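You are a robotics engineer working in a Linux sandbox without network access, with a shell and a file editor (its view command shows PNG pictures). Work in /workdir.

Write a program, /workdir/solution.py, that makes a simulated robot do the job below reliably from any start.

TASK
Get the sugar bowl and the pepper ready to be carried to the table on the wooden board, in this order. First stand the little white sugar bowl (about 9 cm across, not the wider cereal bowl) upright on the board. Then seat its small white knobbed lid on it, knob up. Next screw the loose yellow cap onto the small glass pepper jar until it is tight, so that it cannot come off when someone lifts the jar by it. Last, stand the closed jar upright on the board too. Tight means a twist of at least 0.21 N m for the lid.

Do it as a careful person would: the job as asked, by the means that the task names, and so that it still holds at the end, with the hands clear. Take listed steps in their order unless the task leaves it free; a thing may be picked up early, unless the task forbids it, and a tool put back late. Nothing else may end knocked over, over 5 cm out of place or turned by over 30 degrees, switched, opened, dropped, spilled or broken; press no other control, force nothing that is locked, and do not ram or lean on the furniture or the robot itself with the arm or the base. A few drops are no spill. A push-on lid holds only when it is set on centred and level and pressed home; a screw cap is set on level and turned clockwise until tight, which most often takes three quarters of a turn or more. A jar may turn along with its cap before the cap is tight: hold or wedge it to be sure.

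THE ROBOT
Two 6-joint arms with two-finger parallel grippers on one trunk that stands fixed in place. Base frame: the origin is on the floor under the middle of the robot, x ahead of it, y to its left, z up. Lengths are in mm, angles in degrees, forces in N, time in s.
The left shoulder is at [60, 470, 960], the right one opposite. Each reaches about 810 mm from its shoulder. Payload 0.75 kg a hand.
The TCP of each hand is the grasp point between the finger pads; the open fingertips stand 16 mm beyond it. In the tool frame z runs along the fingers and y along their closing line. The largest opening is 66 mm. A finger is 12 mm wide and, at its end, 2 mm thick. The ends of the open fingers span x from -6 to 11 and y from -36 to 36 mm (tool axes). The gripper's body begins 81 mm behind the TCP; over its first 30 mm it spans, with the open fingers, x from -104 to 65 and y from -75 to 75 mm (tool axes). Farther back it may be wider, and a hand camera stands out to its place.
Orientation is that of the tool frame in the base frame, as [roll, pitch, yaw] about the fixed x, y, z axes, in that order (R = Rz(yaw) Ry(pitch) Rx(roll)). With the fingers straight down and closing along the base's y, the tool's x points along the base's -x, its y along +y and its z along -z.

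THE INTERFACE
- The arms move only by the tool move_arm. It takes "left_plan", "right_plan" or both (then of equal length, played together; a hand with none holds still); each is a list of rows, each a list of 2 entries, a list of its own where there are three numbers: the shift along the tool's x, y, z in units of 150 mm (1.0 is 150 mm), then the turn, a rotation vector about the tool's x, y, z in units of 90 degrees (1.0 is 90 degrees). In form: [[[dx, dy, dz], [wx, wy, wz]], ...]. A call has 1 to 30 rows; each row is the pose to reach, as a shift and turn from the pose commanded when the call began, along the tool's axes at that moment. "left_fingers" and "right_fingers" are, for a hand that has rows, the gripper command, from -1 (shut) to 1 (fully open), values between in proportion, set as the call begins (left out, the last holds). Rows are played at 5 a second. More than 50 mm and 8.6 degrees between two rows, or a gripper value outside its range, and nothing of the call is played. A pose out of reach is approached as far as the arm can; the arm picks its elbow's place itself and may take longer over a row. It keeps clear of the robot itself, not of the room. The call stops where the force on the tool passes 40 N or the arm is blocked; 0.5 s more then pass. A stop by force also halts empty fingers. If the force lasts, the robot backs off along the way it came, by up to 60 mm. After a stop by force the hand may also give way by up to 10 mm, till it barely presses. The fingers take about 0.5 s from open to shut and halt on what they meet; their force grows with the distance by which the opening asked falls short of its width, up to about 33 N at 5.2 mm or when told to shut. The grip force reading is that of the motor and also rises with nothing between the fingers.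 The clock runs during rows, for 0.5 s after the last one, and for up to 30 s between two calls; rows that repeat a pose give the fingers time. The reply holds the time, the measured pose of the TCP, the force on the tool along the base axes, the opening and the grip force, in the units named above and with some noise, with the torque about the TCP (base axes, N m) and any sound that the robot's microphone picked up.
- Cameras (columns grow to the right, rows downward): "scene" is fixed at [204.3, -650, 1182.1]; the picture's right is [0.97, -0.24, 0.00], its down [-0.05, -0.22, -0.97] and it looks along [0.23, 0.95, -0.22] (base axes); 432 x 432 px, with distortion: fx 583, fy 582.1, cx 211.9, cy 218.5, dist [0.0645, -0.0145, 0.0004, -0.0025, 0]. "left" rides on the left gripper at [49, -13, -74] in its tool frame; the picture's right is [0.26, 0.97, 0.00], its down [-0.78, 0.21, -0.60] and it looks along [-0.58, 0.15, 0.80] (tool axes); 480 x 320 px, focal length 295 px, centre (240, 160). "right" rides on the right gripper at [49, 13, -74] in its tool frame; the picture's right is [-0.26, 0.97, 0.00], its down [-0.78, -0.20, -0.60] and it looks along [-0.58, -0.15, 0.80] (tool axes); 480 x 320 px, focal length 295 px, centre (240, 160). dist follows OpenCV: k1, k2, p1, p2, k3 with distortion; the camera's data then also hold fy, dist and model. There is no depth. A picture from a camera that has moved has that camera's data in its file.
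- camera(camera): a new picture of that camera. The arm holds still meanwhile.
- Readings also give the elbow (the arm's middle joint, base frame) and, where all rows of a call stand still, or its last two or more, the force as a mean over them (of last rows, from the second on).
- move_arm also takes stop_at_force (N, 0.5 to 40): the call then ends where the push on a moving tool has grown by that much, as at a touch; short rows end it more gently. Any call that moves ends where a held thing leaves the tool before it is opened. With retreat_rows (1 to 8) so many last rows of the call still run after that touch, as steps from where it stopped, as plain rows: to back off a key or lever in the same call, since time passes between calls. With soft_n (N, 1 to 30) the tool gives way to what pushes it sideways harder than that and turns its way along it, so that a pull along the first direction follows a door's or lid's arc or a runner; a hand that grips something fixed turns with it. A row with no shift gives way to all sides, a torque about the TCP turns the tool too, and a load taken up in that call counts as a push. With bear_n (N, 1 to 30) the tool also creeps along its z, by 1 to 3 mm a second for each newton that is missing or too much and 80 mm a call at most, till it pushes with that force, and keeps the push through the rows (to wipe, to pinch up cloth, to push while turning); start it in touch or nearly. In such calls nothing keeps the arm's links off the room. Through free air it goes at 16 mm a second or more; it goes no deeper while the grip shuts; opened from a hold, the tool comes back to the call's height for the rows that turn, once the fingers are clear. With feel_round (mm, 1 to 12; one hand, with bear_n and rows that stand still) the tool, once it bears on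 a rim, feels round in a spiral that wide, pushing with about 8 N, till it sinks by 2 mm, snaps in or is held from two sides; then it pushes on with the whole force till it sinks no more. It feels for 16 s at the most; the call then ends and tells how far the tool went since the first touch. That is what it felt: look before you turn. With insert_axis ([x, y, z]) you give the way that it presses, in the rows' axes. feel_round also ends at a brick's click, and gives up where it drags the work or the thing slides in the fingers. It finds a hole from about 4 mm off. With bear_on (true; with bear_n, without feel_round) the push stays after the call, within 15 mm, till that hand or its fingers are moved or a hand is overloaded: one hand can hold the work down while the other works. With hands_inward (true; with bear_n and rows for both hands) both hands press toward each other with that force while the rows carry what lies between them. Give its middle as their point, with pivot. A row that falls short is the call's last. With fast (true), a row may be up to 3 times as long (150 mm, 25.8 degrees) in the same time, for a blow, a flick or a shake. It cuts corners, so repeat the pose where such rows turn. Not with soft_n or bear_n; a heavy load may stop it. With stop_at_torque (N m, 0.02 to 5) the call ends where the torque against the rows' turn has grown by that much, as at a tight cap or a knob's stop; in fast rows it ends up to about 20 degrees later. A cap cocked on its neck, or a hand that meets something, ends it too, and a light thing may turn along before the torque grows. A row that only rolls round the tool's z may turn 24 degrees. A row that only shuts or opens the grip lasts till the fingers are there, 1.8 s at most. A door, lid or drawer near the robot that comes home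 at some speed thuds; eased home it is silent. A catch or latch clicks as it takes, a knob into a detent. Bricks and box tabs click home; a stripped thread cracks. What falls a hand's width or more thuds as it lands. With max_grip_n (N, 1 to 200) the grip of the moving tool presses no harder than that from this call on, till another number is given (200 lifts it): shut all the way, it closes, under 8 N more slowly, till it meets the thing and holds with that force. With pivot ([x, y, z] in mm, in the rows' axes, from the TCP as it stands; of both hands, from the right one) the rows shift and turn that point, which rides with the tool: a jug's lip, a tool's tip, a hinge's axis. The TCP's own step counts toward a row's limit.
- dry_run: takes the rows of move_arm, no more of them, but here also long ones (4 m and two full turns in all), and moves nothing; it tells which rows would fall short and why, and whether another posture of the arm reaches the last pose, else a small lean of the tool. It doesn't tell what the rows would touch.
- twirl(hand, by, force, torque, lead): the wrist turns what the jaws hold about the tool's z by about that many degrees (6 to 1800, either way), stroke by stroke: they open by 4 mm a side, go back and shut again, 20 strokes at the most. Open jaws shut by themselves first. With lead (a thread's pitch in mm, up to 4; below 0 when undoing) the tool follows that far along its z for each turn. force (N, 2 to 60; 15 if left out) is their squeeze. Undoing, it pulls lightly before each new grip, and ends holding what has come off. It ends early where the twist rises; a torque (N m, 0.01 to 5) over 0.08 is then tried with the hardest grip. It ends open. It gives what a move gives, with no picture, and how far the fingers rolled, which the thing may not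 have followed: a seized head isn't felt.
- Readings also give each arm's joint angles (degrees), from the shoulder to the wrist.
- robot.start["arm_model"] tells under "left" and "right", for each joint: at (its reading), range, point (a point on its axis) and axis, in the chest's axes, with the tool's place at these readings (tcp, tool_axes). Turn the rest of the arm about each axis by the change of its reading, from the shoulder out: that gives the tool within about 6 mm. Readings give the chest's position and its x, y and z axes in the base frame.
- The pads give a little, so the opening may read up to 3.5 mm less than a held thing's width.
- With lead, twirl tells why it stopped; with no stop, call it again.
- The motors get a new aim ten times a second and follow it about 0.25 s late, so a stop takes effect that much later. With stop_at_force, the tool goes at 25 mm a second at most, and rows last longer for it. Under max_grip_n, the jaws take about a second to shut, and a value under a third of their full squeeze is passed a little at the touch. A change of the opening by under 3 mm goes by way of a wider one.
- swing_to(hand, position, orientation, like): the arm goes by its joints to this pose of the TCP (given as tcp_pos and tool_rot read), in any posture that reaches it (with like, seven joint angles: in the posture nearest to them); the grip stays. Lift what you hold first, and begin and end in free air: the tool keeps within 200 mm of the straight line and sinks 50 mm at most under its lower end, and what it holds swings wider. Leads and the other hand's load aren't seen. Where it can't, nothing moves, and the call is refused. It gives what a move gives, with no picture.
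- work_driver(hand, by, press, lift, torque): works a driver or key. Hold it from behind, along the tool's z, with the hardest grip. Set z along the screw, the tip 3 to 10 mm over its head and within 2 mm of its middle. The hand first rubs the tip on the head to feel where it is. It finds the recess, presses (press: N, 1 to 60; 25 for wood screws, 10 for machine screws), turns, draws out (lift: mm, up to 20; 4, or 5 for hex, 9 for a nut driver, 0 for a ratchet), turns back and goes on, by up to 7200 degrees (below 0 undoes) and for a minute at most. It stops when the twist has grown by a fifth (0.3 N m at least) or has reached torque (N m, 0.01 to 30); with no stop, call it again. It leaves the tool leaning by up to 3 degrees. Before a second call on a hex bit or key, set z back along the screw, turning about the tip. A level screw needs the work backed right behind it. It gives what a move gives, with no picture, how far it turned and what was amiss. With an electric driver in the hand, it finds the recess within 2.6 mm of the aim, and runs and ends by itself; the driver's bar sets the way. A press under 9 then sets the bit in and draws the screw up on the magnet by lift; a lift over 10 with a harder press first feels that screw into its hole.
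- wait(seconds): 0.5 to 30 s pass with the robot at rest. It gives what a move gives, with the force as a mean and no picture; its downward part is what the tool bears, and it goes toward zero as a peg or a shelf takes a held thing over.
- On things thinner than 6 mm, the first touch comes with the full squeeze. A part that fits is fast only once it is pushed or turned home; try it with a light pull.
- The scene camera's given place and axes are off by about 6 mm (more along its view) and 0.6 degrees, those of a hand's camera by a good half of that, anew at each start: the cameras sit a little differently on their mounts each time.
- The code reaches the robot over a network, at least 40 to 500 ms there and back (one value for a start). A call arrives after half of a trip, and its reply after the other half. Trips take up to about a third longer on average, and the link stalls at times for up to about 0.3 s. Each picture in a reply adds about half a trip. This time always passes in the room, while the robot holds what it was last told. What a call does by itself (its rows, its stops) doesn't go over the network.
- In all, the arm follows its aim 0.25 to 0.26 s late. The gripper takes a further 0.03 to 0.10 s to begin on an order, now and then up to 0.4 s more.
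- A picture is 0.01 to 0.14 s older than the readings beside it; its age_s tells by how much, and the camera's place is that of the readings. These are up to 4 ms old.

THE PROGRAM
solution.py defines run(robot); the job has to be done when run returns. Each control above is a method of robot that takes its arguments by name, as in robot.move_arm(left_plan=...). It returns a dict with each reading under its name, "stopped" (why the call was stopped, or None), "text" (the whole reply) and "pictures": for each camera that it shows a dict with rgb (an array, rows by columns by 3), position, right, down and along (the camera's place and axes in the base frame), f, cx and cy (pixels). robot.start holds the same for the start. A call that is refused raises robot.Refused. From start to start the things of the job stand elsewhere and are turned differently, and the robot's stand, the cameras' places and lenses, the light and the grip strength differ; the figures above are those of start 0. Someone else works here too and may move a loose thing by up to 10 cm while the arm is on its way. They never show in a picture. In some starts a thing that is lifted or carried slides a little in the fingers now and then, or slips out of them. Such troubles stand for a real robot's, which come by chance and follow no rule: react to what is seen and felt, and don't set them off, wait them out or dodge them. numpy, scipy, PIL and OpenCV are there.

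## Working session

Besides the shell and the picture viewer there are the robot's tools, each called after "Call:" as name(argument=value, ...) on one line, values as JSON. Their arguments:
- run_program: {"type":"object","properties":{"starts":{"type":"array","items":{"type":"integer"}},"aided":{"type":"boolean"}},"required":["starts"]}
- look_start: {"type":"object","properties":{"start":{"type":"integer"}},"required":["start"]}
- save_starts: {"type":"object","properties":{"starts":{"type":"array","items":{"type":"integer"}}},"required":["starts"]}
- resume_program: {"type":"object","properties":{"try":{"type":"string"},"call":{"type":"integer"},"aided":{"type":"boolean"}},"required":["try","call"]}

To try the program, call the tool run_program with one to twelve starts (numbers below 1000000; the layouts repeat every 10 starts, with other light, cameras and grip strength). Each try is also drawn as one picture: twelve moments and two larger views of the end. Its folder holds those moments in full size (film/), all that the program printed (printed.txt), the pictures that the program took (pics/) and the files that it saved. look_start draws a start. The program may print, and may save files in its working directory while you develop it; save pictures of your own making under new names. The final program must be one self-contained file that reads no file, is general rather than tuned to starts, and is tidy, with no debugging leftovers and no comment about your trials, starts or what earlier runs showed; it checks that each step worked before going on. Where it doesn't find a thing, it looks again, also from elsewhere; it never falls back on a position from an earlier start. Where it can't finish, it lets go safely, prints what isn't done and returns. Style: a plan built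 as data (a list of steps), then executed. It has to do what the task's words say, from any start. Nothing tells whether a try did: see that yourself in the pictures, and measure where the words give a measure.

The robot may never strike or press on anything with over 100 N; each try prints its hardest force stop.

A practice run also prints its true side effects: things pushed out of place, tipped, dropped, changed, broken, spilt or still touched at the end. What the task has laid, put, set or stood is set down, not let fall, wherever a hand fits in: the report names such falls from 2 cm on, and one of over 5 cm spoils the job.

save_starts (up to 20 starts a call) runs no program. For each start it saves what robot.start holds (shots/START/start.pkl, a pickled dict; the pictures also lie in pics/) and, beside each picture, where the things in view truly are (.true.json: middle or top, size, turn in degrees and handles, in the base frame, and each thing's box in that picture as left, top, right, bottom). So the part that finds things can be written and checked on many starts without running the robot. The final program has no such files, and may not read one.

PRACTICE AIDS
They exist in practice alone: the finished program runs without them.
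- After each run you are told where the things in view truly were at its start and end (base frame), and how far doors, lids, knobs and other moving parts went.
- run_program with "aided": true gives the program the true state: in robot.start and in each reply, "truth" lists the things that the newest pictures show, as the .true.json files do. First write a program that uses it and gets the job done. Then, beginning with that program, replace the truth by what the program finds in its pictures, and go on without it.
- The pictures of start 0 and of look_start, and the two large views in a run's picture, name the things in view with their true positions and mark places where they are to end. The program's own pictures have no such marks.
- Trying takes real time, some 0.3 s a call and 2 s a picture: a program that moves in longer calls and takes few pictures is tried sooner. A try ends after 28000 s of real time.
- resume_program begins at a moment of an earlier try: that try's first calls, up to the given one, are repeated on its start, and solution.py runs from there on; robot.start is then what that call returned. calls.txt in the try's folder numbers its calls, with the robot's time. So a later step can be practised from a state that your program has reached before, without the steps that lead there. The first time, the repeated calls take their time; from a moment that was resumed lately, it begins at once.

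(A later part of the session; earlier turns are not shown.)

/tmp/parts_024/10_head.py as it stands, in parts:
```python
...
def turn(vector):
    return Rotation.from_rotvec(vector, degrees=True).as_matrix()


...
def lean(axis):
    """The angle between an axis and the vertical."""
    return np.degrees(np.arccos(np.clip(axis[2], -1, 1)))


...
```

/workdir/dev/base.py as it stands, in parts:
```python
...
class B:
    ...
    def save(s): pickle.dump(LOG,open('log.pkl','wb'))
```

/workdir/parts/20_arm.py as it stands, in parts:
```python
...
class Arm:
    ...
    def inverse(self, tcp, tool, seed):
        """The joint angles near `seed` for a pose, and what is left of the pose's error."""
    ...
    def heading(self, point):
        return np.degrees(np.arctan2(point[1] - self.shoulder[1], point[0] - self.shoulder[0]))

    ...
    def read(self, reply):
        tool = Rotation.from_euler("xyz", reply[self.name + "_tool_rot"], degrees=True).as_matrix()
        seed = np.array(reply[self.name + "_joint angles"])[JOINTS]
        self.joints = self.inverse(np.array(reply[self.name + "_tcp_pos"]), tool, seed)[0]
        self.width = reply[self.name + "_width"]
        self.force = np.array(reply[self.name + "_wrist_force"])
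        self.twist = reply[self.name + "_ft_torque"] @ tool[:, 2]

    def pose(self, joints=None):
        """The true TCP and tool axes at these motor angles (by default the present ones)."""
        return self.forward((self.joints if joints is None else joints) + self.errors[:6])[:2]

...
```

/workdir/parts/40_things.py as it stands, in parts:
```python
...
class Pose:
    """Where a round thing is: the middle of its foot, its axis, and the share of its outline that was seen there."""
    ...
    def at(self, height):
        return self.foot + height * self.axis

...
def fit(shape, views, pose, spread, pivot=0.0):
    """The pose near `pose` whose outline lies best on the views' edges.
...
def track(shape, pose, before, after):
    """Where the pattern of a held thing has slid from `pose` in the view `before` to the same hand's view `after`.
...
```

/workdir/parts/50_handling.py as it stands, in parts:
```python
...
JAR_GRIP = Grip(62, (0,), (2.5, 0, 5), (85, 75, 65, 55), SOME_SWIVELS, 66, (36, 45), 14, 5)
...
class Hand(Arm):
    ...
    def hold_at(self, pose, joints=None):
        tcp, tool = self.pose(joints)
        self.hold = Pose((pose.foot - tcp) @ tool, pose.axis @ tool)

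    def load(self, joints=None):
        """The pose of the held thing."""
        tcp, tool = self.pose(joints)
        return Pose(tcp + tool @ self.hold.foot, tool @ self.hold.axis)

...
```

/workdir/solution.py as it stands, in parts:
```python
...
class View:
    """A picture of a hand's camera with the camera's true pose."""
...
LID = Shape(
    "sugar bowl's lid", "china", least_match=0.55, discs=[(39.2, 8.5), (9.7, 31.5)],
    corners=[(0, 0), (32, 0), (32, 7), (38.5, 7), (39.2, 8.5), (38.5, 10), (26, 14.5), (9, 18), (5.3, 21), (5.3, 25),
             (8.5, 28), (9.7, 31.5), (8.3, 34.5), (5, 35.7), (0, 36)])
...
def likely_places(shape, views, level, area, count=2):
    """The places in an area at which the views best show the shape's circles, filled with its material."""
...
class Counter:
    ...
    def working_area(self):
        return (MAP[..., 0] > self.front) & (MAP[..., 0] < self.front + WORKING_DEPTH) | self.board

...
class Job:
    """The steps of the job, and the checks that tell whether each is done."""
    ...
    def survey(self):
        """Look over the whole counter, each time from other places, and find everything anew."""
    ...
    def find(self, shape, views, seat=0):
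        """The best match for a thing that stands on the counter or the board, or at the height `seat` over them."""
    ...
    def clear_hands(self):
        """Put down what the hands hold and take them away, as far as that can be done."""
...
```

```bash
cd /workdir && d=runs/029_start80452; awk '{printf "%s:%s:%s ", $1,$2,substr($4,1,4)}' $d/calls.txt | tr ' ' '\n' | sed -n 70,115p | tr '\n' ' '; echo; ls $d/pics | grep png | tr '\n' ' ' | cut -c1-900
```

```text
70:153.3:came 71:158.1:move 72:159.5:move 73:160.6:move 74:160.7:came 75:162.0:move 76:163.9:move 77:164.0:came 78:165.9:move 79:167.0:move 80:168.0:move 81:169.1:move 82:170.1:move 83:172.0:move 84:173.6:move 85:174.6:move 86:174.8:came 87:176.3:move 88:180.0:move 89:182.3:move 90:184.7:move 91:187.4:move 92:188.4:move 93:193.1:move 94:196.3:move 95:196.4:came 96:201.8:move 97:201.9:came 98:205.2:move 99:205.3:came 100:208.2:move 101:210.9:move 102:211.0:came 103:213.7:move 104:213.8:came 105:215.7:move 106:215.9:came 107:220.2:move 108:220.3:came 109:226.6:move 110:226.8:came 111:230.5:move 112:230.6:came 113:233.7:move 114:233.8:came 115:237.7:move 
000_left.png 000_right.png 000_scene.png 004_right.png 006_right.png 008_right.png 011_right.png 014_right.png 016_right.png 019_right.png 023_left.png 025_left.png 028_left.png 030_left.png 033_left.png 035_left.png 038_left.png 040_left.png 047_left.png 051_left.png 058_left.png 063_left.png 066_left.png 070_left.png 082_left.png 085_left.png 087_left.png 092_left.png 095_left.png 105_left.png 116_left.png 119_left.png 121_left.png 124_right.png 127_right.png 129_right.png 131_right.png 134_right.png 136_right.png 138_right.png 142_left.png 144_left.png 146_left.png 148_left.png 150_left.png 153_left.png 155_left.png 157_left.png 161_left.png 163_left.png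 165_left.png 168_right.png 171_right.png 173_right.png 175_right.png 177_right.png 180_right.png 182_right.png 185_left.png 187_left.png 189_left.png 192_left.png 194_left.png 196_left.png 198_left.png 200_left.png 204_left.png 206_le
```

```bash
cd /workdir && cat > dev/mont.py <<'EOF'
"""python3 dev/mont.py RUNDIR out.png cols width name..."""
import sys
from PIL import Image, ImageDraw
d,out,cols,w=sys.argv[1],sys.argv[2],int(sys.argv[3]),int(sys.argv[4]); names=sys.argv[5:]
h=w*2//3
W=Image.new('RGB',(w*cols,h*((len(names)+cols-1)//cols)))
for i,n in enumerate(names):
    im=Image.open(f'runs/{d}/pics/{n}.png').convert('RGB').resize((w,h)); ImageDraw.Draw(im).text((3,3),n,fill=(255,0,0))
    W.paste(im,(w*(i%cols),h*(i//cols)))
W.save(out)
EOF
python3 dev/mont.py 029_start4471 dev/a.png 4 340 340_left 342_left 344_left 350_left 354_left 360_left 363_left 367_left 372_left 382_left 385_left 387_left; awk '{printf "%s:%s:%s ", $1,$2,substr($4,1,4)}' runs/029_start4471/calls.txt | tr ' ' '\n' | sed -n 308,348p | tr '\n' ' '
python3 dev/mont.py 029_start80452 dev/b.png 3 400 092_left 095_left 105_left 131_right 134_right 148_left
```

```text
308:687.9:move 309:688.3:came 310:690.0:move 311:691.4:move 312:691.9:came 313:694.2:move 314:695.5:move 315:696.9:move 316:698.4:move 317:700.6:move 318:701.0:came 319:703.1:move 320:705.0:move 321:705.4:came 322:707.3:move 323:714.0:move 324:717.4:move 325:717.9:came 326:719.9:move 327:726.7:move 328:728.4:move 329:728.8:came 330:731.0:move 331:732.6:move 332:734.4:move 333:736.1:move 334:738.2:move 335:740.8:move 336:743.3:move 337:746.6:swin 338:748.4:move 339:748.8:came 340:750.4:move 341:756.0:move 342:756.4:came 343:760.1:move 344:760.5:came 345:765.4:move 346:769.1:move 347:769.5:came 348:775.4:move 
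```

View /workdir/dev/a.png

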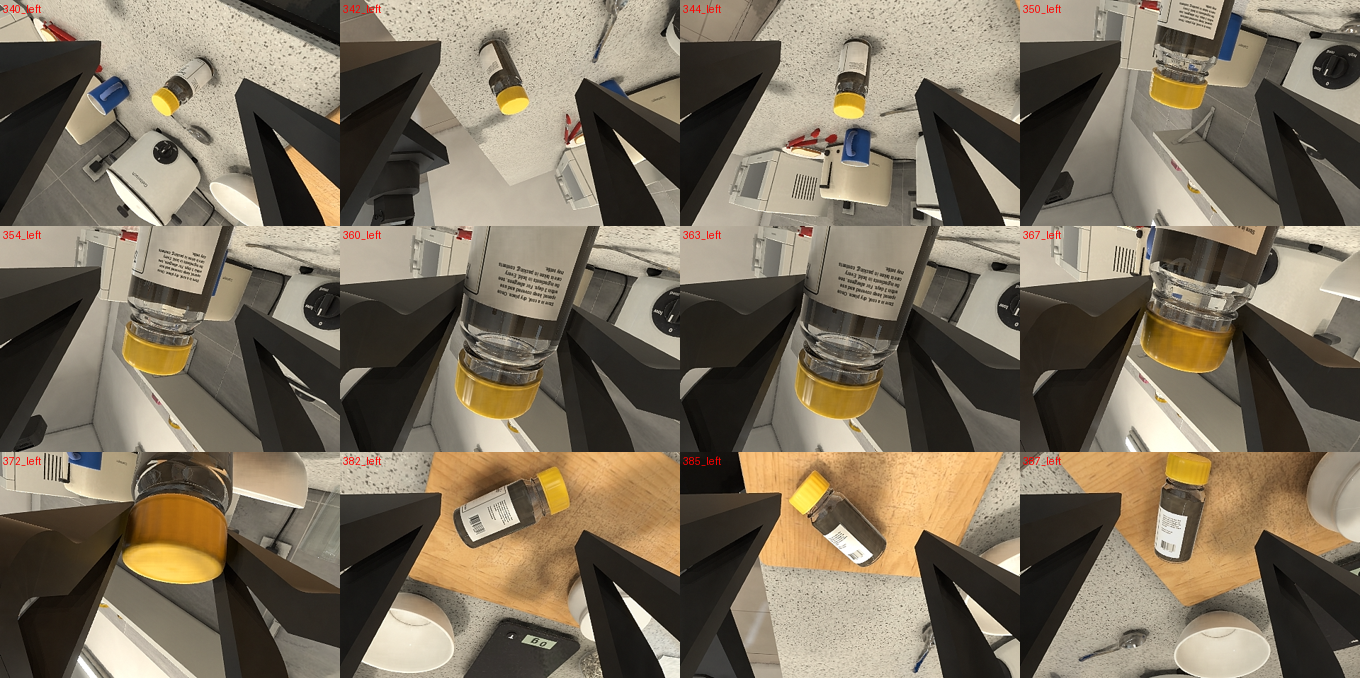

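View /workdir/dev/b.png

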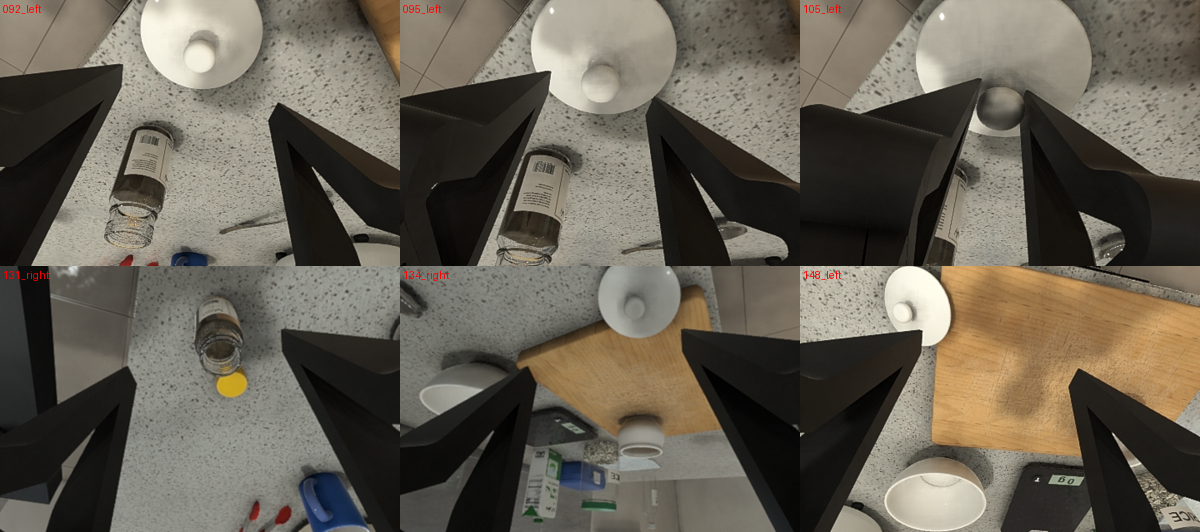

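```bash
cd /workdir && cat parts/hook.py | cut -c1-200; cat dev/n.sh dev/build.sh dev/final.py; cat dev/sub.py; ls runs | tr '\n' ' ' | sed 's/_start/:/g'
```

```text
# ---- development hook
import pickle as _pickle, time as _time, traceback as _tb
LOG = []; SNAPS = {}; REAL = {}; T0 = _time.time()
def note(*a):
    LOG.append(('note', str(a), None))
    with open('notes.txt', 'a') as f: print(*[round(float(x), 2) if isinstance(x, (float, np.floating)) else x for x in a], file=f)
np.set_printoptions(legacy='1.25', precision=1, suppress=True, linewidth=200)
class _Spy:
    def __init__(self, robot):
        self.r, self.start, self.Refused = robot, robot.start, robot.Refused
        self.n = 0; self.truth = {}; self.keep(robot.start)
        LOG.append(('start', {}, dict(robot.start)))
    def keep(self, o):
        for t in o.get('truth') or []:
            if 'centre' in t and not (t['name'] == 'lid' and t['size'][0] > 45): self.truth[t['name']] = t
    NAMES = {'sugar bowl': 'sugar bowl', "sugar bowl's lid": 'sugar bowl lid', 'pepper jar': 'spice jar', 'yellow cap': 'lid', 'cereal bowl': 'cereal bowl', 'closed pepper jar': 'spice jar'}
    offset = np.zeros(3)
    def calibrated(self, C):
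        _pickle.dump((C.level, [a.errors for a in C.hands]), open('cal.pkl', 'wb'))
    def snapshot(self, job):
        P = lambda p: p and (p.foot, p.axis)
        C = job.counter
        SNAPS[self.n] = dict(level=C.level, front=C.front, board=np.packbits(C.board), poses={s.name: P(p) for s, p in C.poses.items()}, tightened=job.tightened, offset=self.offset,
            hands=[dict(errors=h.errors, trail=h.trail, joints=h.joints, width=h.width, held=h.held and h.held.name, hold=P(h.hold)) for h in C.hands])
        note('snapshot', self.n)
    def gauge(self, C):
        if self.truth and not self.offset.any() and all(s in C.poses for s in (BOWL, LID, JAR, CAP)):
            self.offset = np.median([C.poses[s].at(s.height / 2) - self.truth[self.NAMES[s.name]]['centre'] for s in (BOWL, LID, JAR, CAP)], 0)
            note('gauge', self.offset, 'level', C.level)
    def compare(self, s, p):
        t = self.truth.get(self.NAMES[s.name])
        if t: note('      truth', s.name, 'est-true', p.at(s.height / 2) - self.offset - t['centre'], 'tilt est/true', round(lean(p.axis), 1), t['tilt'], 'true', t['centre'], 'yaw', t['yaw'])
    def __getattr__(self, name):
        def f(**k):
            t0 = _time.time(); o = getattr(self.r, name)(**k); self.n += 1; self.keep(o); REAL[name] = REAL.get(name, 0) + _time.time() - t0
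            LOG.append((name, k, dict(o)))
            extra = [l for l in o['text'].split('\n') if 'stops so far' not in l and not l.startswith(('t:', 'left_', 'right_', 'chest', 'taken', 'left joints', 'right joints'))]
            if extra: note('  call', self.n, name, extra)
            return o
        return f
_run = run
def run(robot):
    try: _run(_Spy(robot))
    except Exception: print(_tb.format_exc()[-1500:])
    finally: note('real', {k: round(v) for k, v in REAL.items()}, 'total', _time.time() - T0, 'cpu', _time.process_time()); _pickle.dump(LOG, open('log.pkl', 'wb')); _pickle.dump(SNAPS, open('snaps.pk
# compact notes
sed -e 's/np.float64(\([^)]*\))/\1/g' -e 's/  */ /g' -e 's/\[ /[/g' /workdir/runs/$1/notes.txt | awk '/^ truth /{sub(/^ truth .* est-true/,"E"); sub(/tilt est\/true/,"tilt"); printf " | %s", $0; next}{printf "\n%s",$0}' | cut -c1-${2:-230}
cd /workdir; cat parts/[0-9]*.py "$@" parts/hook.py > solution.py; python3 -c "import solution"; python3 -m pyflakes solution.py 2>/dev/null
"""parts -> tidy solution.py"""
import glob,re,ast
src=''.join(open(f).read().rstrip('\n')+'\n\n\n' for f in sorted(glob.glob('/workdir/parts/[0-9]*.py')))
out=[l for l in src.split('\n') if not re.match(r'\s*(note\(|self\.robot\.(compare|gauge|calibrated|snapshot)\(|robot\.snapshot\(|for s, p in found\.items\(\): note)',l)]
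src='\n'.join(out).rstrip('\n')+'\n'
ast.parse(src)
assert not re.search(r'\bnote\(|snapshot|compare\(|gauge|truth',src)
open('/workdir/solution.py','w').write(src)
for i,l in enumerate(src.split('\n'),1):
    if len(l)>120: print(i,len(l),l)
print(src.count('\n'),'lines')
def sub(f,*pairs):
    f='/workdir/parts/'+f; s=open(f).read()
    for a,b in pairs:
        assert s.count(a)==1,(f,a,s.count(a))
        s=s.replace(a,b)
    open(f,'w').write(s)
002:0 003:0 003:1 003:6 003:7 004:0 005:0 006:1 006:15 006:2 006:3 006:4 006:6 006:7 006:9 007:2 008:2 009:2 010:2 010:5 011:5 012:5 013:0 013:3 013:6 014:1 015:4 015:7 015:8 015:9 016:4 017:20 017:21 017:22 017:23 017:25 017:26 018:21 019:31 019:34 019:37 019:38 019:39 019:42 020:31 021:34 021:40 021:42 021:43 021:45 021:46 022:47 022:48 022:49 022:51 022:52 022:53 023:53 024:50 024:54 024:55 024:56 024:59 024:62 025:100 025:101 025:102 025:103 025:104 025:105 025:106 025:107 025:108 025:109 026:100 027:101 028:106 029:12864 029:20935 029:2310 029:33186 029:4471 029:48217 029:51748 029:67329 029:7702 029:80452 029:9153 029:99125 
```

```bash
cd /workdir && cat > dev/slides.py <<'EOF'
import glob,pickle,sys,numpy as np
from scipy.spatial.transform import Rotation as R
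W={'sugar bowl':(0.5,13),'sugar bowl lid':(8,22),'spice jar':(28,46),'lid':(30,42)}
for f in sorted(sum((glob.glob(f'runs/{r}_start*/log.pkl') for r in sys.argv[1:]),[])):
    L=[e for e in pickle.load(open(f,'rb')) if e[0]!='note']
    hold={}; out=[]
    for n,(name,k,o) in enumerate(L):
        if 'left the tool' in str(o.get('stopped')): out.append(f'SLIP@{n}(w{L[n-1][2]["left_width"]:.0f})')
        for h in ('left','right'):
            if k.get(h+'_fingers',-1)>-1: 
                for key in [x for x in hold if x[0]==h]:
                    v=hold.pop(key); d=np.array([p for _,p,_,_ in v])
                    if len(v)>1 and np.linalg.norm(d-d[0],axis=1).max()>4: out.append(key[1]+' '+' '.join(f"{m}:{np.round(p-d[0]).astype(int).tolist()}t{t:.0f}w{w:.0f}".replace(' ','') for m,p,t,w in v[:7]))
            if name=='camera' and k['camera']==h:
                for t in o.get('truth') or []:
                    if t['name'] in W and 'centre' in t and W[t['name']][0]<o[h+'_width']<W[t['name']][1] and not (t['name']=='lid' and h=='left'):
                        p=(np.array(t['centre'])-o[h+'_tcp_pos'])@R.from_euler('xyz',o[h+'_tool_rot'],degrees=True).as_matrix()
                        if np.linalg.norm(p)<70: hold.setdefault((h,t['name']),[]).append((n,p,t['tilt'],o[h+'_width']))
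    if out: print(f.split('/')[1],' | '.join(out))
EOF
python3 dev/slides.py 015 016 017 018 019 020 021 022 023 024 | cut -c1-420
```

```text
Traceback (most recent call last):
  File "/workdir/dev/slides.py", line 16, in <module>
    if t['name'] in W and 'centre' in t and W[t['name']][0]<o[h+'_width']<W[t['name']][1] and not (t['name']=='lid' and h=='left'):
                                                            ~^^^^^^^^^^^^
KeyError: 'right_width'
```

```bash
cd /workdir && python3 - <<'EOF'
s=open('dev/slides.py').read()
s=s.replace("    hold={}; out=[]\n","    hold={}; out=[]; last={}\n").replace("        if 'left the tool'","        w0=last.get('left_width',0); last.update({a:b for a,b in o.items() if a.startswith(('left','right'))}); o={**last,**o}\n        if 'left the tool'").replace('{L[n-1][2]["left_width"]:.0f}','{w0:.0f}')
open('dev/slides.py','w').write(s)
EOF
python3 dev/slides.py 015 016 017 018 019 020 021 022 023 024 | cut -c1-330
```

```text
015_start4 sugar bowl 46:[0,0,0]t8w5 50:[-2,-3,2]t2w5 | sugar bowl lid 79:[0,0,0]t0w19 83:[-3,-3,4]t2w19
015_start8 sugar bowl lid 79:[0,0,0]t0w18 84:[-3,-3,3]t1w18
017_start20 sugar bowl lid 85:[0,0,0]t1w18 91:[2,5,-3]t1w18
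017_start21 sugar bowl 87:[0,0,0]t8w4 91:[3,3,0]t5w4 | sugar bowl lid 117:[0,0,0]t0w19 122:[3,4,-2]t2w18
017_start22 sugar bowl 84:[0,0,0]t3w7 88:[8,5,0]t2w7
017_start25 spice jar 136:[0,0,0]t1w41 138:[0,0,-1]t1w41 143:[0,0,-1]t1w41 146:[0,-1,-1]t1w41 152:[0,0,-1]t0w41 155:[0,0,-1]t0w41 161:[0,0,-1]t0w41
019_start31 sugar bowl lid 81:[0,0,0]t0w19 86:[4,5,-1]t1w19 | spice jar 150:[0,0,0]t0w40 161:[0,0,0]t0w40 167:[0,0,0]t0w40 170:[0,1,-1]t0w40 179:[0,0,-1]t0w40 182:[0,0,-1]t0w40 191:[0,0,-1]t0w40
019_start34 sugar bowl 45:[0,0,0]t9w5 49:[-3,-2,2]t3w5 | sugar bowl lid 77:[0,0,0]t0w19 81:[-3,-3,4]t1w19 | spice jar 119:[0,0,0]t0w42 122:[0,0,0]t0w42 130:[0,0,0]t0w42 133:[0,0,0]t0w42 139:[0,0,0]t0w42 142:[0,0,0]t0w42 150:[0,0,0]t0w42 | spice jar 368:[0,0,0]t0w41 372:[0,0,-6]t0w40 380:[1,0,-6]t0w40 384:[1,0,-13]t0w38 394:[1,0,
019_start38 SLIP@47(w6) | sugar bowl 98:[0,0,0]t6w5 102:[0,-12,17]t13w3 | sugar bowl lid 130:[0,0,0]t0w19 135:[-3,-4,4]t2w18 | lid 411:[0,0,0]t0w38 414:[2,2,0]t1w38 420:[2,2,-1]t0w38 428:[2,1,0]t0w38 437:[2,1,0]t0w38 444:[2,1,0]t0w38 454:[2,3,-1]t1w38
019_start39 sugar bowl 45:[0,0,0]t5w7 53:[2,-1,6]t5w6 | lid 143:[0,0,0]t1w38 147:[-3,-6,0]t1w37 154:[-4,-6,0]t1w37 163:[-4,-6,0]t1w37 174:[-4,-6,0]t1w37 182:[-4,-6,0]t1w37 190:[-3,-7,0]t1w37 | spice jar 153:[0,0,0]t0w40 162:[0,0,0]t0w40 165:[0,-1,0]t0w40 173:[0,1,1]t0w40 176:[0,0,1]t0w40 181:[0,0,0]t0w40 184:[0,0,0]t0w40
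019_start42 lid 122:[0,0,0]t0w38 125:[-4,-1,1]t2w37 131:[-4,-1,2]t2w37 141:[-4,-1,1]t2w37 | spice jar 130:[0,0,0]t0w41 133:[0,-1,0]t0w41 140:[0,-1,0]t0w41 143:[0,0,0]t1w41 151:[0,0,0]t1w41 154:[0,0,0]t0w41 161:[1,0,0]t0w41
021_start34 sugar bowl 48:[0,0,0]t2w5 52:[-2,-3,5]t1w5 | sugar bowl lid 80:[0,0,0]t0w18 84:[-3,-2,4]t1w18 | spice jar 191:[0,0,0]t0w42 194:[0,0,0]t0w42 199:[6,-1,2]t2w41
021_start40 sugar bowl 46:[0,0,0]t7w5 50:[1,4,-1]t1w5 | SLIP@89(w19) | sugar bowl lid 145:[0,0,0]t0w19 149:[2,4,-2]t0w19
022_start48 sugar bowl 46:[0,0,0]t5w6 50:[-3,-3,2]t5w5 | sugar bowl lid 78:[0,0,0]t0w19 83:[-2,-3,3]t1w19
022_start49 sugar bowl 88:[0,0,0]t8w5 94:[7,-3,16]t2w3
022_start51 sugar bowl 88:[0,0,0]t4w5 92:[2,4,-1]t1w5 | sugar bowl lid 118:[0,0,0]t0w19 124:[4,3,-1]t1w19 | spice jar 149:[0,0,0]t0w41 152:[0,0,0]t0w41 155:[0,4,-4]t0w41
022_start52 SLIP@50(w5) | sugar bowl lid 175:[0,0,0]t0w19 179:[-8,1,8]t45w19 | sugar bowl lid 275:[0,0,0]t1w18 279:[0,1,5]t1w18 | spice jar 646:[0,0,0]t0w41 649:[-1,0,0]t0w41 654:[-1,7,-3]t0w41
024_start50 sugar bowl 46:[0,0,0]t6w5 49:[10,-5,19]t16w4 52:[11,1,20]t29w3 55:[12,3,19]t29w3 | sugar bowl lid 122:[0,0,0]t0w18 128:[0,1,-1]t1w18 133:[1,2,-2]t1w18 136:[3,6,3]t1w18
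024_start54 sugar bowl 83:[0,0,0]t1w5 86:[-1,-2,2]t1w5 89:[0,-2,2]t1w5 93:[-1,-3,4]t1w5 | sugar bowl lid 122:[0,0,0]t1w18 125:[-1,-1,2]t1w18 128:[-2,-2,3]t1w18 131:[-3,-3,4]t1w18
024_start59 sugar bowl 86:[0,0,0]t7w7 93:[0,0,1]t7w7 98:[2,-1,1]t7w7 101:[5,0,1]t10w7
024_start62 spice jar 122:[0,0,0]t1w41 153:[0,-1,-1]t0w41 156:[0,0,-1]t1w41 164:[0,0,0]t1w41 167:[0,0,-1]t1w41 174:[0,0,-1]t1w41 177:[0,-1,-1]t0w41
```

```bash
cd /workdir && python3 - <<'EOF'
import glob,pickle
for f in sorted(glob.glob('runs/0[12]*/log.pkl')):
    try: L=[e for e in pickle.load(open(f,'rb')) if e[0]!='note']
    except Exception as e: continue
    T={}
    for n,(name,k,o) in enumerate(L):
        if 'left the tool' in str(o.get('stopped')): print(f,'slip at',n)
        for t in o.get('truth') or []:
            if t['name'] in('sugar bowl','sugar bowl lid','spice jar','lid') and 'centre' in t: T[t['name']]=t
    for k,t in T.items():
        if t['tilt']>8: print(f,t)
print(L[0][2]['arm_model']['left']['range'])
EOF
grep -n "note(\|compare\|gauge\|snapshot\|calibrated(" parts/[0-9]*.py | cut -c1-170
```

```text
runs/010_start2/log.pkl slip at 78
runs/013_start0/log.pkl {'name': 'spice jar', 'centre': [342.0, 227.0, 894.0], 'size': [43.0, 43.0, 100.0], 'yaw': -112.0, 'tilt': 90, 'foot_top_z': [864.0, 923.0]}
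runs/014_start1/log.pkl slip at 47
runs/014_start1/log.pkl slip at 103
runs/019_start38/log.pkl slip at 47
runs/019_start42/log.pkl {'name': 'spice jar', 'centre': [439.0, 137.0, 894.0], 'size': [43.0, 43.0, 100.0], 'yaw': 48.0, 'tilt': 90, 'foot_top_z': [870.0, 917.0]}
runs/019_start42/log.pkl {'name': 'lid', 'centre': [406.0, 167.0, 894.0], 'size': [39.0, 39.0, 18.0], 'yaw': 48.0, 'tilt': 90, 'foot_top_z': [873.0, 914.0]}
runs/020_start31/log.pkl {'name': 'lid', 'centre': [373.0, -254.0, 859.0], 'size': [39.0, 39.0, 18.0], 'yaw': 92.0, 'tilt': 180, 'foot_top_z': [850.0, 868.0]}
runs/021_start40/log.pkl slip at 89
runs/022_start52/log.pkl slip at 50
runs/023_start53/log.pkl {'name': 'lid', 'centre': [383.0, -122.0, 979.0], 'size': [39.0, 39.0, 18.0], 'yaw': 172.0, 'tilt': 32, 'foot_top_z': [957.0, 1001.0]}
[[-175.0, 175.0], [-104.0, 70.0], [0.0, 0.0], [2.0, 178.0], [-175.0, 175.0], [-105.0, 126.0], [-175.0, 175.0]]
parts/40_things.py:146:        note('  band', share)
parts/40_things.py:175:    note('  track', best, likeness.max())
parts/50_handling.py:210:            note('  confirm', seen.match)
parts/50_handling.py:228:            note('take', shape.name, pinch, 'shift', seen.foot - pose.foot, 'match', round(seen.match, 2)); self.robot.compare(shape, seen)
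parts/50_handling.py:231:        note('  at grasp', self.pose()[0] - tcp)
parts/50_handling.py:235:        note('  width', self.width, 'moved by grip', self.pose()[0] - tcp)
parts/50_handling.py:262:            note('  slipped', self.gap, self.width)
parts/50_handling.py:269:                note('  slipped', pose.match)
parts/50_handling.py:273:        note('  in hand', self.held.name, 'shift', pose.foot - before.foot, 'axis', pose.axis * 57.3, 'match', round(pose.match, 2), 'width', sel
parts/50_handling.py:316:        note('  carry cost', [round(w[0]) for w in ways], len(poses))
parts/50_handling.py:338:        note('  over', self.load().foot - foot, self.force)
parts/50_handling.py:341:        note('  down', self.load().foot - foot, self.force)
parts/60_job.py:54:            note('calibration', counter.level, miss); self.robot.calibrated(counter)
parts/60_job.py:61:        note('front', counter.front, 'board', MAP[counter.board].mean(0), counter.board.sum())
parts/60_job.py:76:        self.robot.gauge(counter)
parts/60_job.py:77:        for s, p in found.items(): note('found', s.name, p.foot, round(p.match, 2)); self.robot.compare(s, p)
parts/60_job.py:87:        note('  find', shape.name, [float(round(p.match, 2)) for p in poses])
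parts/60_job.py:99:        note('refit', shape.name, len(views), 'shift', pose.foot - before.foot, 'axis', pose.axis * 57.3, 'match', round(pose.match, 2)); self.robot.co
parts/60_job.py:132:        note('transfer', hand.name, shape.name, self.poses[shape].foot, '->', goal, pinch, swivel)
parts/60_job.py:197:        note('regrip', left.width, left.load().foot - self.poses[jar].foot, left.force); self.robot.compare(jar, left.load())
parts/60_job.py:201:        self.robot.snapshot(self)
parts/60_job.py:224:        self.robot.snapshot(self)
parts/60_job.py:230:            note('over neck', shift, right.load().foot - jar.foot); self.left.look(); self.robot.compare(CAP, right.load()); self.robot.compare(JAR, j
parts/60_job.py:233:            note('on neck', right.load().foot - jar.foot, right.force); self.left.look(); self.robot.compare(CAP, right.load())
parts/60_job.py:255:        note('grip', right.width); self.left.look(); self.robot.compare(CAP, Pose(self.poses[CLOSED_JAR].at(CAP_SEAT), UP))
parts/60_job.py:266:        note('  turned', angle, 'twist', -right.twist, 'stop' * bool(stopped), self.left.width); self.left.look(); self.robot.compare(CAP, Pose(self.p
parts/60_job.py:269:        note('  back', right.twist)
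parts/60_job.py:368:                    robot.snapshot(job)
parts/60_job.py:379:            note('TROUBLE', trouble)
```

Call:
save_starts(starts=[80452,4471])

```text
shots/80452: start.pkl, pics/000_scene.true.json, pics/000_right.true.json, pics/000_left.true.json
shots/4471: start.pkl, pics/000_scene.true.json, pics/000_right.true.json, pics/000_left.true.json
```

```bash
cd /workdir && cp -r parts /tmp/parts_025 && cat > dev/res2.py <<'EOF'
"""python3 dev/res2.py START TIGHT [PROBE.py] -> dev solution.py that goes on from a resumed moment"""
import sys,pickle,base64,zlib,glob
start=dict(pickle.load(open(f'/workdir/shots/{sys.argv[1]}/start.pkl','rb'))); start.pop('truth',None)
start['pictures']={k:{a:b for a,b in v.items() if a!='rgb'} for k,v in start['pictures'].items()}
blob=base64.b64encode(zlib.compress(pickle.dumps(start)))
src=''.join(open(f).read() for f in sorted(glob.glob('/workdir/parts/[0-9]*.py')))+f'''
_init = Job.__init__
def _resumed(self, robot):
    import base64, zlib
    robot.start = _pickle.loads(zlib.decompress(base64.b64decode({blob!r})))
    _init(self, robot); self.tightened = {bool(int(sys.argv[2]))}
    reply = robot.wait(seconds=1)
    for h in self.counter.hands: h.read(reply)
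    self.clear_hands()
Job.__init__ = _resumed
_find = Job.find
def _stash(self, shape, views, *a):
    if shape is LID:
        C = self.counter
        _pickle.dump(dict(start=self.robot.start, level=C.level, front=C.front, board=C.board, errors=[h.errors for h in C.hands], truth=self.robot.truth,
            views=[(v.arm.name, v.joints, v.opening, v.rgb, v.lens) for v in views]), open(f'survey{{self.robot.n}}.pkl', 'wb'))
    return _find(self, shape, views, *a)
Job.find = _stash
'''+(open(sys.argv[3]).read() if len(sys.argv)>3 else '')+open('/workdir/parts/hook.py').read()
open('/workdir/solution.py','w').write(src)
EOF
cat > parts/probe9.py <<'EOF'
def run(robot):
    job = Job(robot); job.survey()
    print({k: (t['centre'], t['tilt']) for k, t in robot.truth.items() if k in robot.NAMES.values()})
EOF
python3 dev/res2.py 80452 0 parts/probe9.py && python3 -c "import solution"; tail -3 runs/014_start1/printed.txt; sh dev/n.sh 014_start1 150 | tail -12; ls shots
```

```text
Trouble: the way of the left hand leads out of its reach
Trouble: the way of the left hand leads out of its reach
Not done: seat the lid on the sugar bowl; screw the cap tight onto the pepper jar; stand the pepper jar on the board
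take sugar bowl's lid [20, 0, 0] shift [-0.3 -0.4 0. ] match 0.82 | E [0.3 -0.1 0. ] tilt 0.0 0 true [349.0, -57.0, 868.0] yaw -118.0
take sugar bowl's lid [20, 0, 0] shift [-0.6 0. 0. ] match 0.81 | E [-0.1 0.4 0. ] tilt 0.0 0 true [349.0, -57.0, 868.0] yaw -118.0
 at grasp [0.8 1. 1. ]
 width 18.6 moved by grip [1.3 -0.5 1.5]
 in hand sugar bowl's lid shift [0.3 0.8 0.3] axis [-1. 2.3 57.2] match 0.71 width 18.6 | E [-0.4 1. -0.2] tilt 2.6 1 true [350.0, -58.0, 881.0] yaw -
 carry cost [185, 174, 164, 163, 163, 161, 161, 160, 156, 152, 150] 32
TROUBLE the way of the left hand leads out of its reach
 carry cost [31, 29, 27, 25, 23, 21, 23, 61, 67, 71, 75] 2
 over [-0.6 -0.8 6.9] [0.2 -2. 3.7]
 down [2. 0.8 1.3] [3.6 -6.9 8.1]
 down [2. 0.6 1.1] [-2.4 4.4 6.2]
 down [1.3 0.2 0.5] [-11.5 20.8 3. ]
0
1
10
11
12
13
14
15
16
17
18
19
2
3
4
4471
5
6
7
8
80452
9
```

Call:
resume_program(try="029_start80452", call=93, aided=true)

```text
start 80452: the program ran to its end; ended at 251 s after 33 calls; force stops 0; side effects: none; picture: runs/031_start80452/film.png
truly, at the start (base frame, mm): sugar bowl middle [448.0, -17.0, 882.0], turned -91.0 degrees; chopping board top [435.0, 250.0, 872.0], turned 90.0 degrees; sugar bowl lid middle [344.0, -11.0, 868.0], turned 178.0 degrees; spice jar middle [386.0, -121.0, 900.0], turned 119.0 degrees; lid middle [430.0, -190.0, 859.0], turned 90.0 degrees; wooden board middle [435.0, 250.0, 861.0], turned 90.0 degrees; spoon middle [600.0, -130.0, 859.0], turned 94.0 degrees; cereal bowl middle [640.0, 90.0, 884.0], turned -90.0 degrees; kitchen scale tare button middle [624.0, 255.0, 869.0], slid to -0.0 (shut 0.0, open 2.0); top bench drawer middle [511.0, 129.0, 706.0], slid to 0.0 (shut 0.0, open 400.0)
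truly, at the end (base frame, mm): sugar bowl middle [469.0, 317.0, 904.0], turned -61.0 degrees; chopping board top [435.0, 250.0, 872.0], turned 90.0 degrees; sugar bowl lid middle [367.0, 44.0, 880.0], turned -171.0 degrees; spice jar middle [386.0, -121.0, 900.0], turned 119.0 degrees; wooden board middle [435.0, 250.0, 861.0], turned 90.0 degrees; lid middle [430.0, -190.0, 859.0], turned 90.0 degrees; rice jar middle [650.0, 485.0, 934.0], turned -90.0 degrees; tongs middle [595.0, -564.0, 865.0], turned 90.0 degrees; kitchen scale tare button middle [624.0, 255.0, 869.0], slid to -0.0 (shut 0.0, open 2.0); mug middle [650.0, -350.0, 897.0], turned 150.0 degrees
truly, parts that move: kitchen scale tare button slides from 0 (shut) to 2 (open) mm: -0 at the start, -0 to -0 on the way, -0 at the end; top bench drawer slides from 0 (shut) to 400 (open) mm: 0 at the start, 0 to 0 on the way, 0 at the end; rice cooker heat dial turns from 210 (shut) to 0 (open) degrees: 210 at the start, 210 to 210 on the way, 210 at the end
{'sugar bowl': ([469.0, 317.0, 904.0], 0), 'sugar bowl lid': ([367.0, 44.0, 880.0], 24), 'spice jar': ([386.0, -121.0, 900.0], 0), 'lid': ([430.0, -190.0, 859.0], 0), 'cereal bowl': ([640.0, 90.0, 884.0], 0)}
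```

```bash
cd /workdir && python3 dev/res2.py 4471 1 parts/probe9.py && ls runs/031_start80452/*.pkl; python3 - <<'EOF'
import pickle
L=[e for e in pickle.load(open('runs/014_start1/log.pkl','rb')) if e[0]!='note']
for n in range(100,140):
    for t in L[n][2].get('truth') or []:
        if t['name']=='sugar bowl': print(n,t['centre'],t['tilt'],end=' | ')
EOF
grep -l "sugar bowl" runs/0[12]*/printed.txt | head -20; grep -H "bowl wasn't found" runs/*/printed.txt | sort | uniq -c
```

```text
runs/031_start80452/cal.pkl
runs/031_start80452/log.pkl
runs/031_start80452/snaps.pkl
runs/031_start80452/survey33.pkl
100 [483.0, -42.0, 894.0] 5 | 101 [483.0, -42.0, 894.0] 5 | 102 [485.0, -42.0, 908.0] 2 | 103 [477.0, 105.0, 904.0] 0 | 104 [477.0, 105.0, 904.0] 0 | 105 [477.0, 105.0, 904.0] 0 | 106 [477.0, 105.0, 904.0] 0 | 107 [477.0, 105.0, 904.0] 0 | 108 [477.0, 105.0, 904.0] 0 | 109 [477.0, 105.0, 904.0] 0 | 110 [477.0, 105.0, 904.0] 0 | 111 [477.0, 105.0, 904.0] 0 | 112 [477.0, 105.0, 904.0] 0 | 113 [477.0, 105.0, 904.0] 0 | 114 [477.0, 105.0, 904.0] 0 | 115 [477.0, 105.0, 904.0] 0 | 116 [477.0, 105.0, 904.0] 0 | 117 [477.0, 105.0, 904.0] 0 | 118 [477.0, 105.0, 904.0] 0 | 119 [477.0, 105.0, 904.0] 0 | 120 [477.0, 105.0, 904.0] 0 | 121 [477.0, 105.0, 904.0] 0 | 122 [477.0, 105.0, 904.0] 0 | 123 [477.0, 105.0, 904.0] 0 | 124 [477.0, 105.0, 904.0] 0 | 125 [477.0, 105.0, 904.0] 0 | 126 [477.0, 105.0, 904.0] 0 | 127 [477.0, 105.0, 904.0] 0 | 128 [477.0, 105.0, 904.0] 0 | 129 [477.0, 105.0, 904.0] 0 | 130 [477.0, 105.0, 904.0] 0 | 131 [477.0, 105.0, 904.0] 0 | 132 [477.0, 105.0, 904.0] 0 | 133 [477.0, 105.0, 904.0] 0 | 134 [477.0, 105.0, 904.0] 0 | 135 [477.0, 105.0, 904.0] 0 | 136 [477.0, 105.0, 904.0] 0 | 137 [477.0, 105.0, 904.0] 0 | 138 [477.0, 105.0, 904.0] 0 | 139 [477.0, 105.0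, 904.0] 0 | runs/013_start0/printed.txt
runs/013_start3/printed.txt
runs/013_start6/printed.txt
runs/014_start1/printed.txt
runs/015_start7/printed.txt
runs/015_start9/printed.txt
runs/017_start21/printed.txt
runs/017_start22/printed.txt
runs/017_start23/printed.txt
runs/019_start34/printed.txt
runs/019_start37/printed.txt
runs/019_start42/printed.txt
runs/021_start43/printed.txt
runs/021_start45/printed.txt
runs/022_start49/printed.txt
runs/022_start51/printed.txt
runs/022_start52/printed.txt
runs/024_start50/printed.txt
runs/024_start54/printed.txt
runs/024_start59/printed.txt
```

Call:
resume_program(try="029_start4471", call=339, aided=true)

```text
start 4471: the program ran to its end; ended at 825 s after 34 calls; force stops 0; side effects: spice jar tipped; picture: runs/032_start4471/film.png
truly, at the start (base frame, mm): sugar bowl middle [500.0, -50.0, 882.0], turned 90.0 degrees; chopping board top [435.0, 200.0, 872.0], turned 90.0 degrees; sugar bowl lid middle [348.0, -55.0, 868.0], turned -118.0 degrees; spice jar middle [435.0, -162.0, 900.0], turned -63.0 degrees; lid middle [430.0, -240.0, 859.0], turned 90.0 degrees; wooden board middle [435.0, 200.0, 861.0], turned 90.0 degrees; spoon middle [600.0, -180.0, 859.0], turned 94.0 degrees; mug middle [650.0, -400.0, 897.0], turned 150.0 degrees; rice cooker heat dial middle [713.0, -180.0, 902.0], turned to 210.0 degrees (shut 210.0, open 0.0); cereal bowl middle [640.0, 40.0, 884.0], turned -90.0 degrees; kitchen scale tare button middle [624.0, 205.0, 869.0], slid to -0.0 (shut 0.0, open 2.0); top bench drawer middle [511.0, 79.0, 706.0], slid to 0.0 (shut 0.0, open 400.0)
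truly, at the end (base frame, mm): sugar bowl middle [466.0, 257.0, 904.0], turned 128.0 degrees; chopping board top [435.0, 200.0, 872.0], turned 90.0 degrees; sugar bowl lid middle [466.0, 257.0, 948.0], turned -84.0 degrees; spice jar middle [413.0, 101.0, 894.0], turned -131.0 degrees; wooden board middle [435.0, 200.0, 861.0], turned 90.0 degrees; lid middle [380.0, 130.0, 894.0], turned -131.0 degrees; lid middle [650.0, 435.0, 1014.0], turned -90.0 degrees; rice jar middle [650.0, 435.0, 934.0], turned -90.0 degrees; mug middle [650.0, -400.0, 897.0], turned 150.0 degrees; tongs middle [596.0, -614.0, 865.0], turned 90.0 degrees
truly, parts that move: rice cooker heat dial turns from 210 (shut) to 0 (open) degrees: 210 at the start, 210 to 210 on the way, 210 at the end; kitchen scale tare button slides from 0 (shut) to 2 (open) mm: -0 at the start, -0 to -0 on the way, -0 at the end; top bench drawer slides from 0 (shut) to 400 (open) mm: 0 at the start, 0 to 0 on the way, 0 at the end; middle bench drawer slides from 0 (shut) to 400 (open) mm: 0 at the start, 0 to 0 on the way, 0 at the end
{'sugar bowl': ([466.0, 257.0, 904.0], 0), 'sugar bowl lid': ([466.0, 257.0, 948.0], 0), 'spice jar': ([413.0, 101.0, 894.0], 90), 'lid': ([380.0, 130.0, 894.0], 90), 'cereal bowl': ([640.0, 40.0, 884.0], 0)}
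```

```bash
cd /workdir && cp dev/final_025.py solution.py && grep -l "left the tool" runs/*/printed.txt | tr '\n' ' '; cat > dev/sload.py <<'EOF'
import glob,pickle,sys,time,types
import numpy as np
S=types.ModuleType('S'); sys.modules['S']=S
S.note=lambda *a: print(*a) if S.verbose else None; S.verbose=False
exec(compile(''.join(open(f).read() for f in sorted(glob.glob('/workdir/parts/[0-9]*.py'))),'parts','exec'),S.__dict__)
np.set_printoptions(legacy='1.25', precision=2, suppress=True, linewidth=200)
def load(path):
    d=pickle.load(open(path,'rb'))
    nothing=lambda *a: None
    robot=types.SimpleNamespace(start=d['start'],compare=nothing,gauge=nothing,snapshot=nothing,calibrated=nothing)
    job=S.Job(robot); C=job.counter; C.level,C.front,C.board=d['level'],d['front'],d['board']
    for h,e in zip(C.hands,d['errors']): h.errors=e
    views=[]
    for name,joints,opening,rgb,lens in d['views']:
        arm=getattr(job,name); arm.joints,arm.width=joints,opening
        views.append(S.View(arm,dict(rgb=rgb,f=lens[0,0],cx=lens[0,2]+.5,cy=lens[1,2]+.5)))
    return job,views,d['truth']
EOF
cat > /tmp/t.py <<'EOF'
import sys; sys.path.insert(0,'/workdir/dev')
from sload import *
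for f in glob.glob('runs/03[12]*/survey*.pkl'):
    job,views,T=load(f); C=job.counter; print(f,C.level,len(views))
    for shape in (S.LID,S.CAP,S.BOWL,S.JAR):
        t=time.time(); p=job.find(shape,views); print(shape.name,p.foot,round(p.match,2),round(time.time()-t,1))
    for shape,hs in ((S.LID,(0,11,22)),(S.CAP,(12,34))):
        for h in hs: print(shape.name,h,S.likely_places(shape,views,C.level+h,C.working_area(),3))
EOF
python3 /tmp/t.py; sh dev/n.sh 010_start2 160 | tail -8
```

```text
runs/007_start2/printed.txt runs/010_start2/printed.txt runs/029_start2310/printed.txt runs/029_start80452/printed.txt runs/032_start4471/survey34.pkl 850.505423858261 15
sugar bowl's lid [646.39  38.87 850.51] 0.43 2.9
yellow cap [ 669.66 -393.38  850.51] 0.43 2.2
sugar bowl [472.32 256.05 872.51] 0.43 4.2
pepper jar [673.91 193.09 850.51] 0.22 3.8
sugar bowl's lid 0 [array([489.  , 265.  , 850.51]), array([481.  , 256.  , 850.51]), array([507.  , 256.  , 850.51])]
sugar bowl's lid 11 [array([474.  , 261.  , 861.51]), array([486.  , 270.  , 861.51]), array([486.  , 256.  , 861.51])]
sugar bowl's lid 22 [array([478.  , 257.  , 872.51]), array([481.  , 273.  , 872.51]), array([466.  , 258.  , 872.51])]
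yellow cap 12 [array([390.  , 126.  , 862.51]), array([399.  , 134.  , 862.51]), array([407.  , 143.  , 862.51])]
yellow cap 34 [array([386.  , 127.  , 884.51]), array([381.  , 138.  , 884.51]), array([384.  , 115.  , 884.51])]
runs/031_start80452/survey33.pkl 848.5355526421529 15
sugar bowl's lid [368.15  48.94 848.54] 0.32 3.1
yellow cap [ 429.91 -193.67  848.54] 0.5 2.3
sugar bowl [472.21 314.83 870.54] 0.6 3.9
pepper jar [ 386.77 -124.22  848.54] 0.49 3.5
sugar bowl's lid 0 [array([369.  ,  39.  , 848.54]), array([368.  ,  51.  , 848.54]), array([504.  , 323.  , 848.54])]
sugar bowl's lid 11 [array([368.  ,  39.  , 859.54]), array([503.  , 322.  , 859.54]), array([369.  ,  53.  , 859.54])]
sugar bowl's lid 22 [array([367.  ,  42.  , 870.54]), array([498.  , 327.  , 870.54]), array([475.  , 312.  , 870.54])]
yellow cap 12 [array([ 427.  , -194.  ,  860.54]), array([ 418.  , -186.  ,  860.54]), array([ 420.  , -204.  ,  860.54])]
yellow cap 34 [array([ 418.  , -199.  ,  882.54]), array([ 417.  , -187.  ,  882.54]), array([ 413.  , -210.  ,  882.54])]
bowl [0.6 0.7 0. ] 0.28620689655172415 | E [2.6 -0.4 0.4] tilt 0.0 0 true [463.0, 311.0, 904.0] yaw -65.0
take sugar bowl's lid tilt 10.0 shift [0.3 -0.6 0. ] match 0.83 | E [0.1 0.3 -0.1] tilt 0.0 0 true [344.0, -11.0, 868.0] yaw 178.0
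take sugar bowl's lid tilt 10.0 shift [0. -0.2 0. ] match 0.74 | E [-0.2 0.8 -0.1] tilt 0.0 0 true [344.0, -11.0, 868.0] yaw 178.0
 at grasp [-0.7 -1. -0.7]
 width 18.7 moved by grip [0.4 0.3 0.2]
 in hand sugar bowl's lid shift [-1.8 -0.5 0.7] axis [-0.1 -0.1 57.3] match 0.62 width 18.7 | E [-0.9 1.9 0.4] tilt 0.2 1 true [344.0, -10.0, 876.0] yaw 178.0
 carry cost [153, 153, 152, 151, 149, 147, 148, 150, 151, 152, 152] 34
 call 78 move_arm ['stopped in row 10 (left hand): the held thing left the tool; the commanded pose is now the measured one']
```

```bash
cd /workdir && cat > /tmp/t2.py <<'EOF'
import sys,json; sys.path.insert(0,'/workdir/dev')
from sload import *
from PIL import Image
job,views,T=load('runs/032_start4471/survey34.pkl'); C=job.counter; L=job.left
def view(n,w):
    j=json.load(open(f'runs/029_start4471/pics/{n}_left.json')); j['rgb']=np.array(Image.open(f'runs/029_start4471/pics/{n}_left.png').convert('RGB'))
    tool=S.Rotation.from_matrix(np.array([j[k] for k in('right','down','along')]).T).as_matrix()@L.mount[1].T
    tcp=np.array(j['position'])-tool@L.mount[0]
    L.joints=L.inverse(tcp,tool,[-L.heading(tcp),20,80,0,-40 if S.lean(-tool[:,2])>55 else 70,0])[0]; L.width=w
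    return S.View(L,j)
vs=[view(n,66) for n in(340,342,344)]
cap=S.fit(S.CAP,vs,S.Pose(np.array([405,-150,C.level+85.5]),S.UP),[8,8,0,0,0]); jar=S.Pose(cap.foot-85.5*S.UP,S.UP); print(cap)
v0=view(360,41); L.hold_at(jar); L.held=S.CLOSED_JAR; print('hold',L.hold)
S.verbose=True
for n,w in((360,41),(363,41),(367,33),(372,37)):
    v=view(n,w); print('==',n,'believed foot',L.load().foot)
    p=S.track(S.CLOSED_JAR,jar,v0,v)
    tcp,tool=L.pose(); pinch=tcp+tool@S.JAR_GRIP.pad; pose=L.load(); out=[]
    for slide in (0,10,20,30):
        for angle in (0,-20,20,-40,40):
            sw=S.turn(angle*tool[:,1]); g=S.Pose(pinch+sw@(pose.foot-slide*pose.axis-pinch),sw@pose.axis)
            c=S.fit(S.CAP,[v],S.Pose(g.at(85.5),g.axis),[3,3,3,5,5],0)
            out.append((c.match,slide,angle,(c.at(-85.5+62)-pinch)@tool,c.axis@tool*57.3,c.at(-85.5)[2]))
    print('   first',*out[0])
    for o in sorted(out,key=lambda o:-o[0])[:4]: print('  ',round(o[0],2),*o[1:])
EOF
python3 /tmp/t2.py
```

```text
Pose(foot=array([ 412.11, -151.45,  936.01]), axis=array([0., 0., 1.]), match=0.7894736842105263)
hold Pose(foot=array([62.05, -1.19, 19.89]), axis=array([-0.97, -0.  , -0.26]), match=0.0)
== 360 believed foot [ 412.11 -151.45  850.51]
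  track [-0.    0.    0.01] 0.9999629
   first 0.525 0 0 [-0.7  -0.47 -0.27] [-55.04   1.45 -15.86] 850.6616448264659
   0.52 0 0 [-0.7  -0.47 -0.27] [-55.04   1.45 -15.86] 850.6616448264659
   0.41 0 20 [-3.92 -1.07 -8.  ] [-56.47   7.23   6.46] 860.5471543662147
   0.4 10 0 [15.12 -0.98  2.17] [-56.55   0.27  -9.25] 835.0249170379676
   0.4 10 20 [11.14  0.46  3.44] [-57.2    1.66  -2.98] 839.614795407103
== 363 believed foot [ 411.14 -152.22  861.45]
  track [-0.01  0.01 -0.  ] 0.99633384
   first 0.5625 0 0 [-0.68 -0.05 -0.62] [-55.24   0.58 -15.2 ] 861.6349977989696
   0.56 0 0 [-0.68 -0.05 -0.62] [-55.24   0.58 -15.2 ] 861.6349977989696
   0.4 0 20 [-3.78 -1.26 -7.93] [-56.51   7.32   6.02] 871.2551611095614
   0.39 10 0 [14.93 -1.17  2.36] [-56.52   0.57  -9.4 ] 846.1064167796611
   0.38 10 20 [10.78  0.31  3.63] [-57.22   2.02  -2.33] 851.0475506575426
== 367 believed foot [418.42 -11.23 880.37]
  track [3.35 6.88 7.67] 0.16138011
   first 0.1625 0 0 [ 7.82  0.49 -1.78] [-56.74   1.27  -7.9 ] 873.2183759003096
   0.22 0 20 [-0.37 -0.63 -1.86] [-56.87   2.98   6.31] 885.0712062397171
   0.22 10 20 [ 9.55 -6.22 -2.78] [-56.66   1.96   8.33] 876.5464663521902
   0.2 0 -20 [-2.14 -0.91 -5.58] [-47.32  -7.32 -31.48] 886.9075519113635
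   0.19 10 0 [ 9.15 -3.78 -1.14] [-56.19   3.14 -10.77] 871.491746510685
== 372 believed foot [424.37 105.66 888.46]
  track [-7.31 11.28 -4.96] 0.2528989
   first 0.1625 0 0 [-4.57  3.48  0.32] [-53.    -2.15 -21.68] 892.7527799974275
   0.39 20 -40 [15.55 -0.41 19.57] [-27.97  -0.55 -50.01] 886.8254437889575
   0.39 30 -40 [15.36 -0.37 19.87] [-27.82  -0.6  -50.09] 887.0580751419348
   0.35 10 0 [13.23 -1.35  2.69] [-55.56   5.94 -12.7 ] 874.7476356706121
   0.35 30 20 [32.41 -3.54 -7.66] [-55.89   7.37  10.26] 864.7780844641472
```

```bash
cd /workdir && cat > solution.py <<'EOF'
def run(robot):
    s = robot.start
    print({k: s[k] for k in ("left_tcp_pos", "left_tool_rot", "left_width", "left_wrist_force", "left_grip_force", "stopped") if k in s})
    r = robot.camera(camera="left")
    print([(t["name"], t["centre"], t["tilt"]) for t in r["truth"] if t["name"] in ("spice jar", "lid")])
EOF
python3 dev/mont.py 029_start4471 dev/a.png 2 480 363_left 367_left
```

```text
(no output)
```

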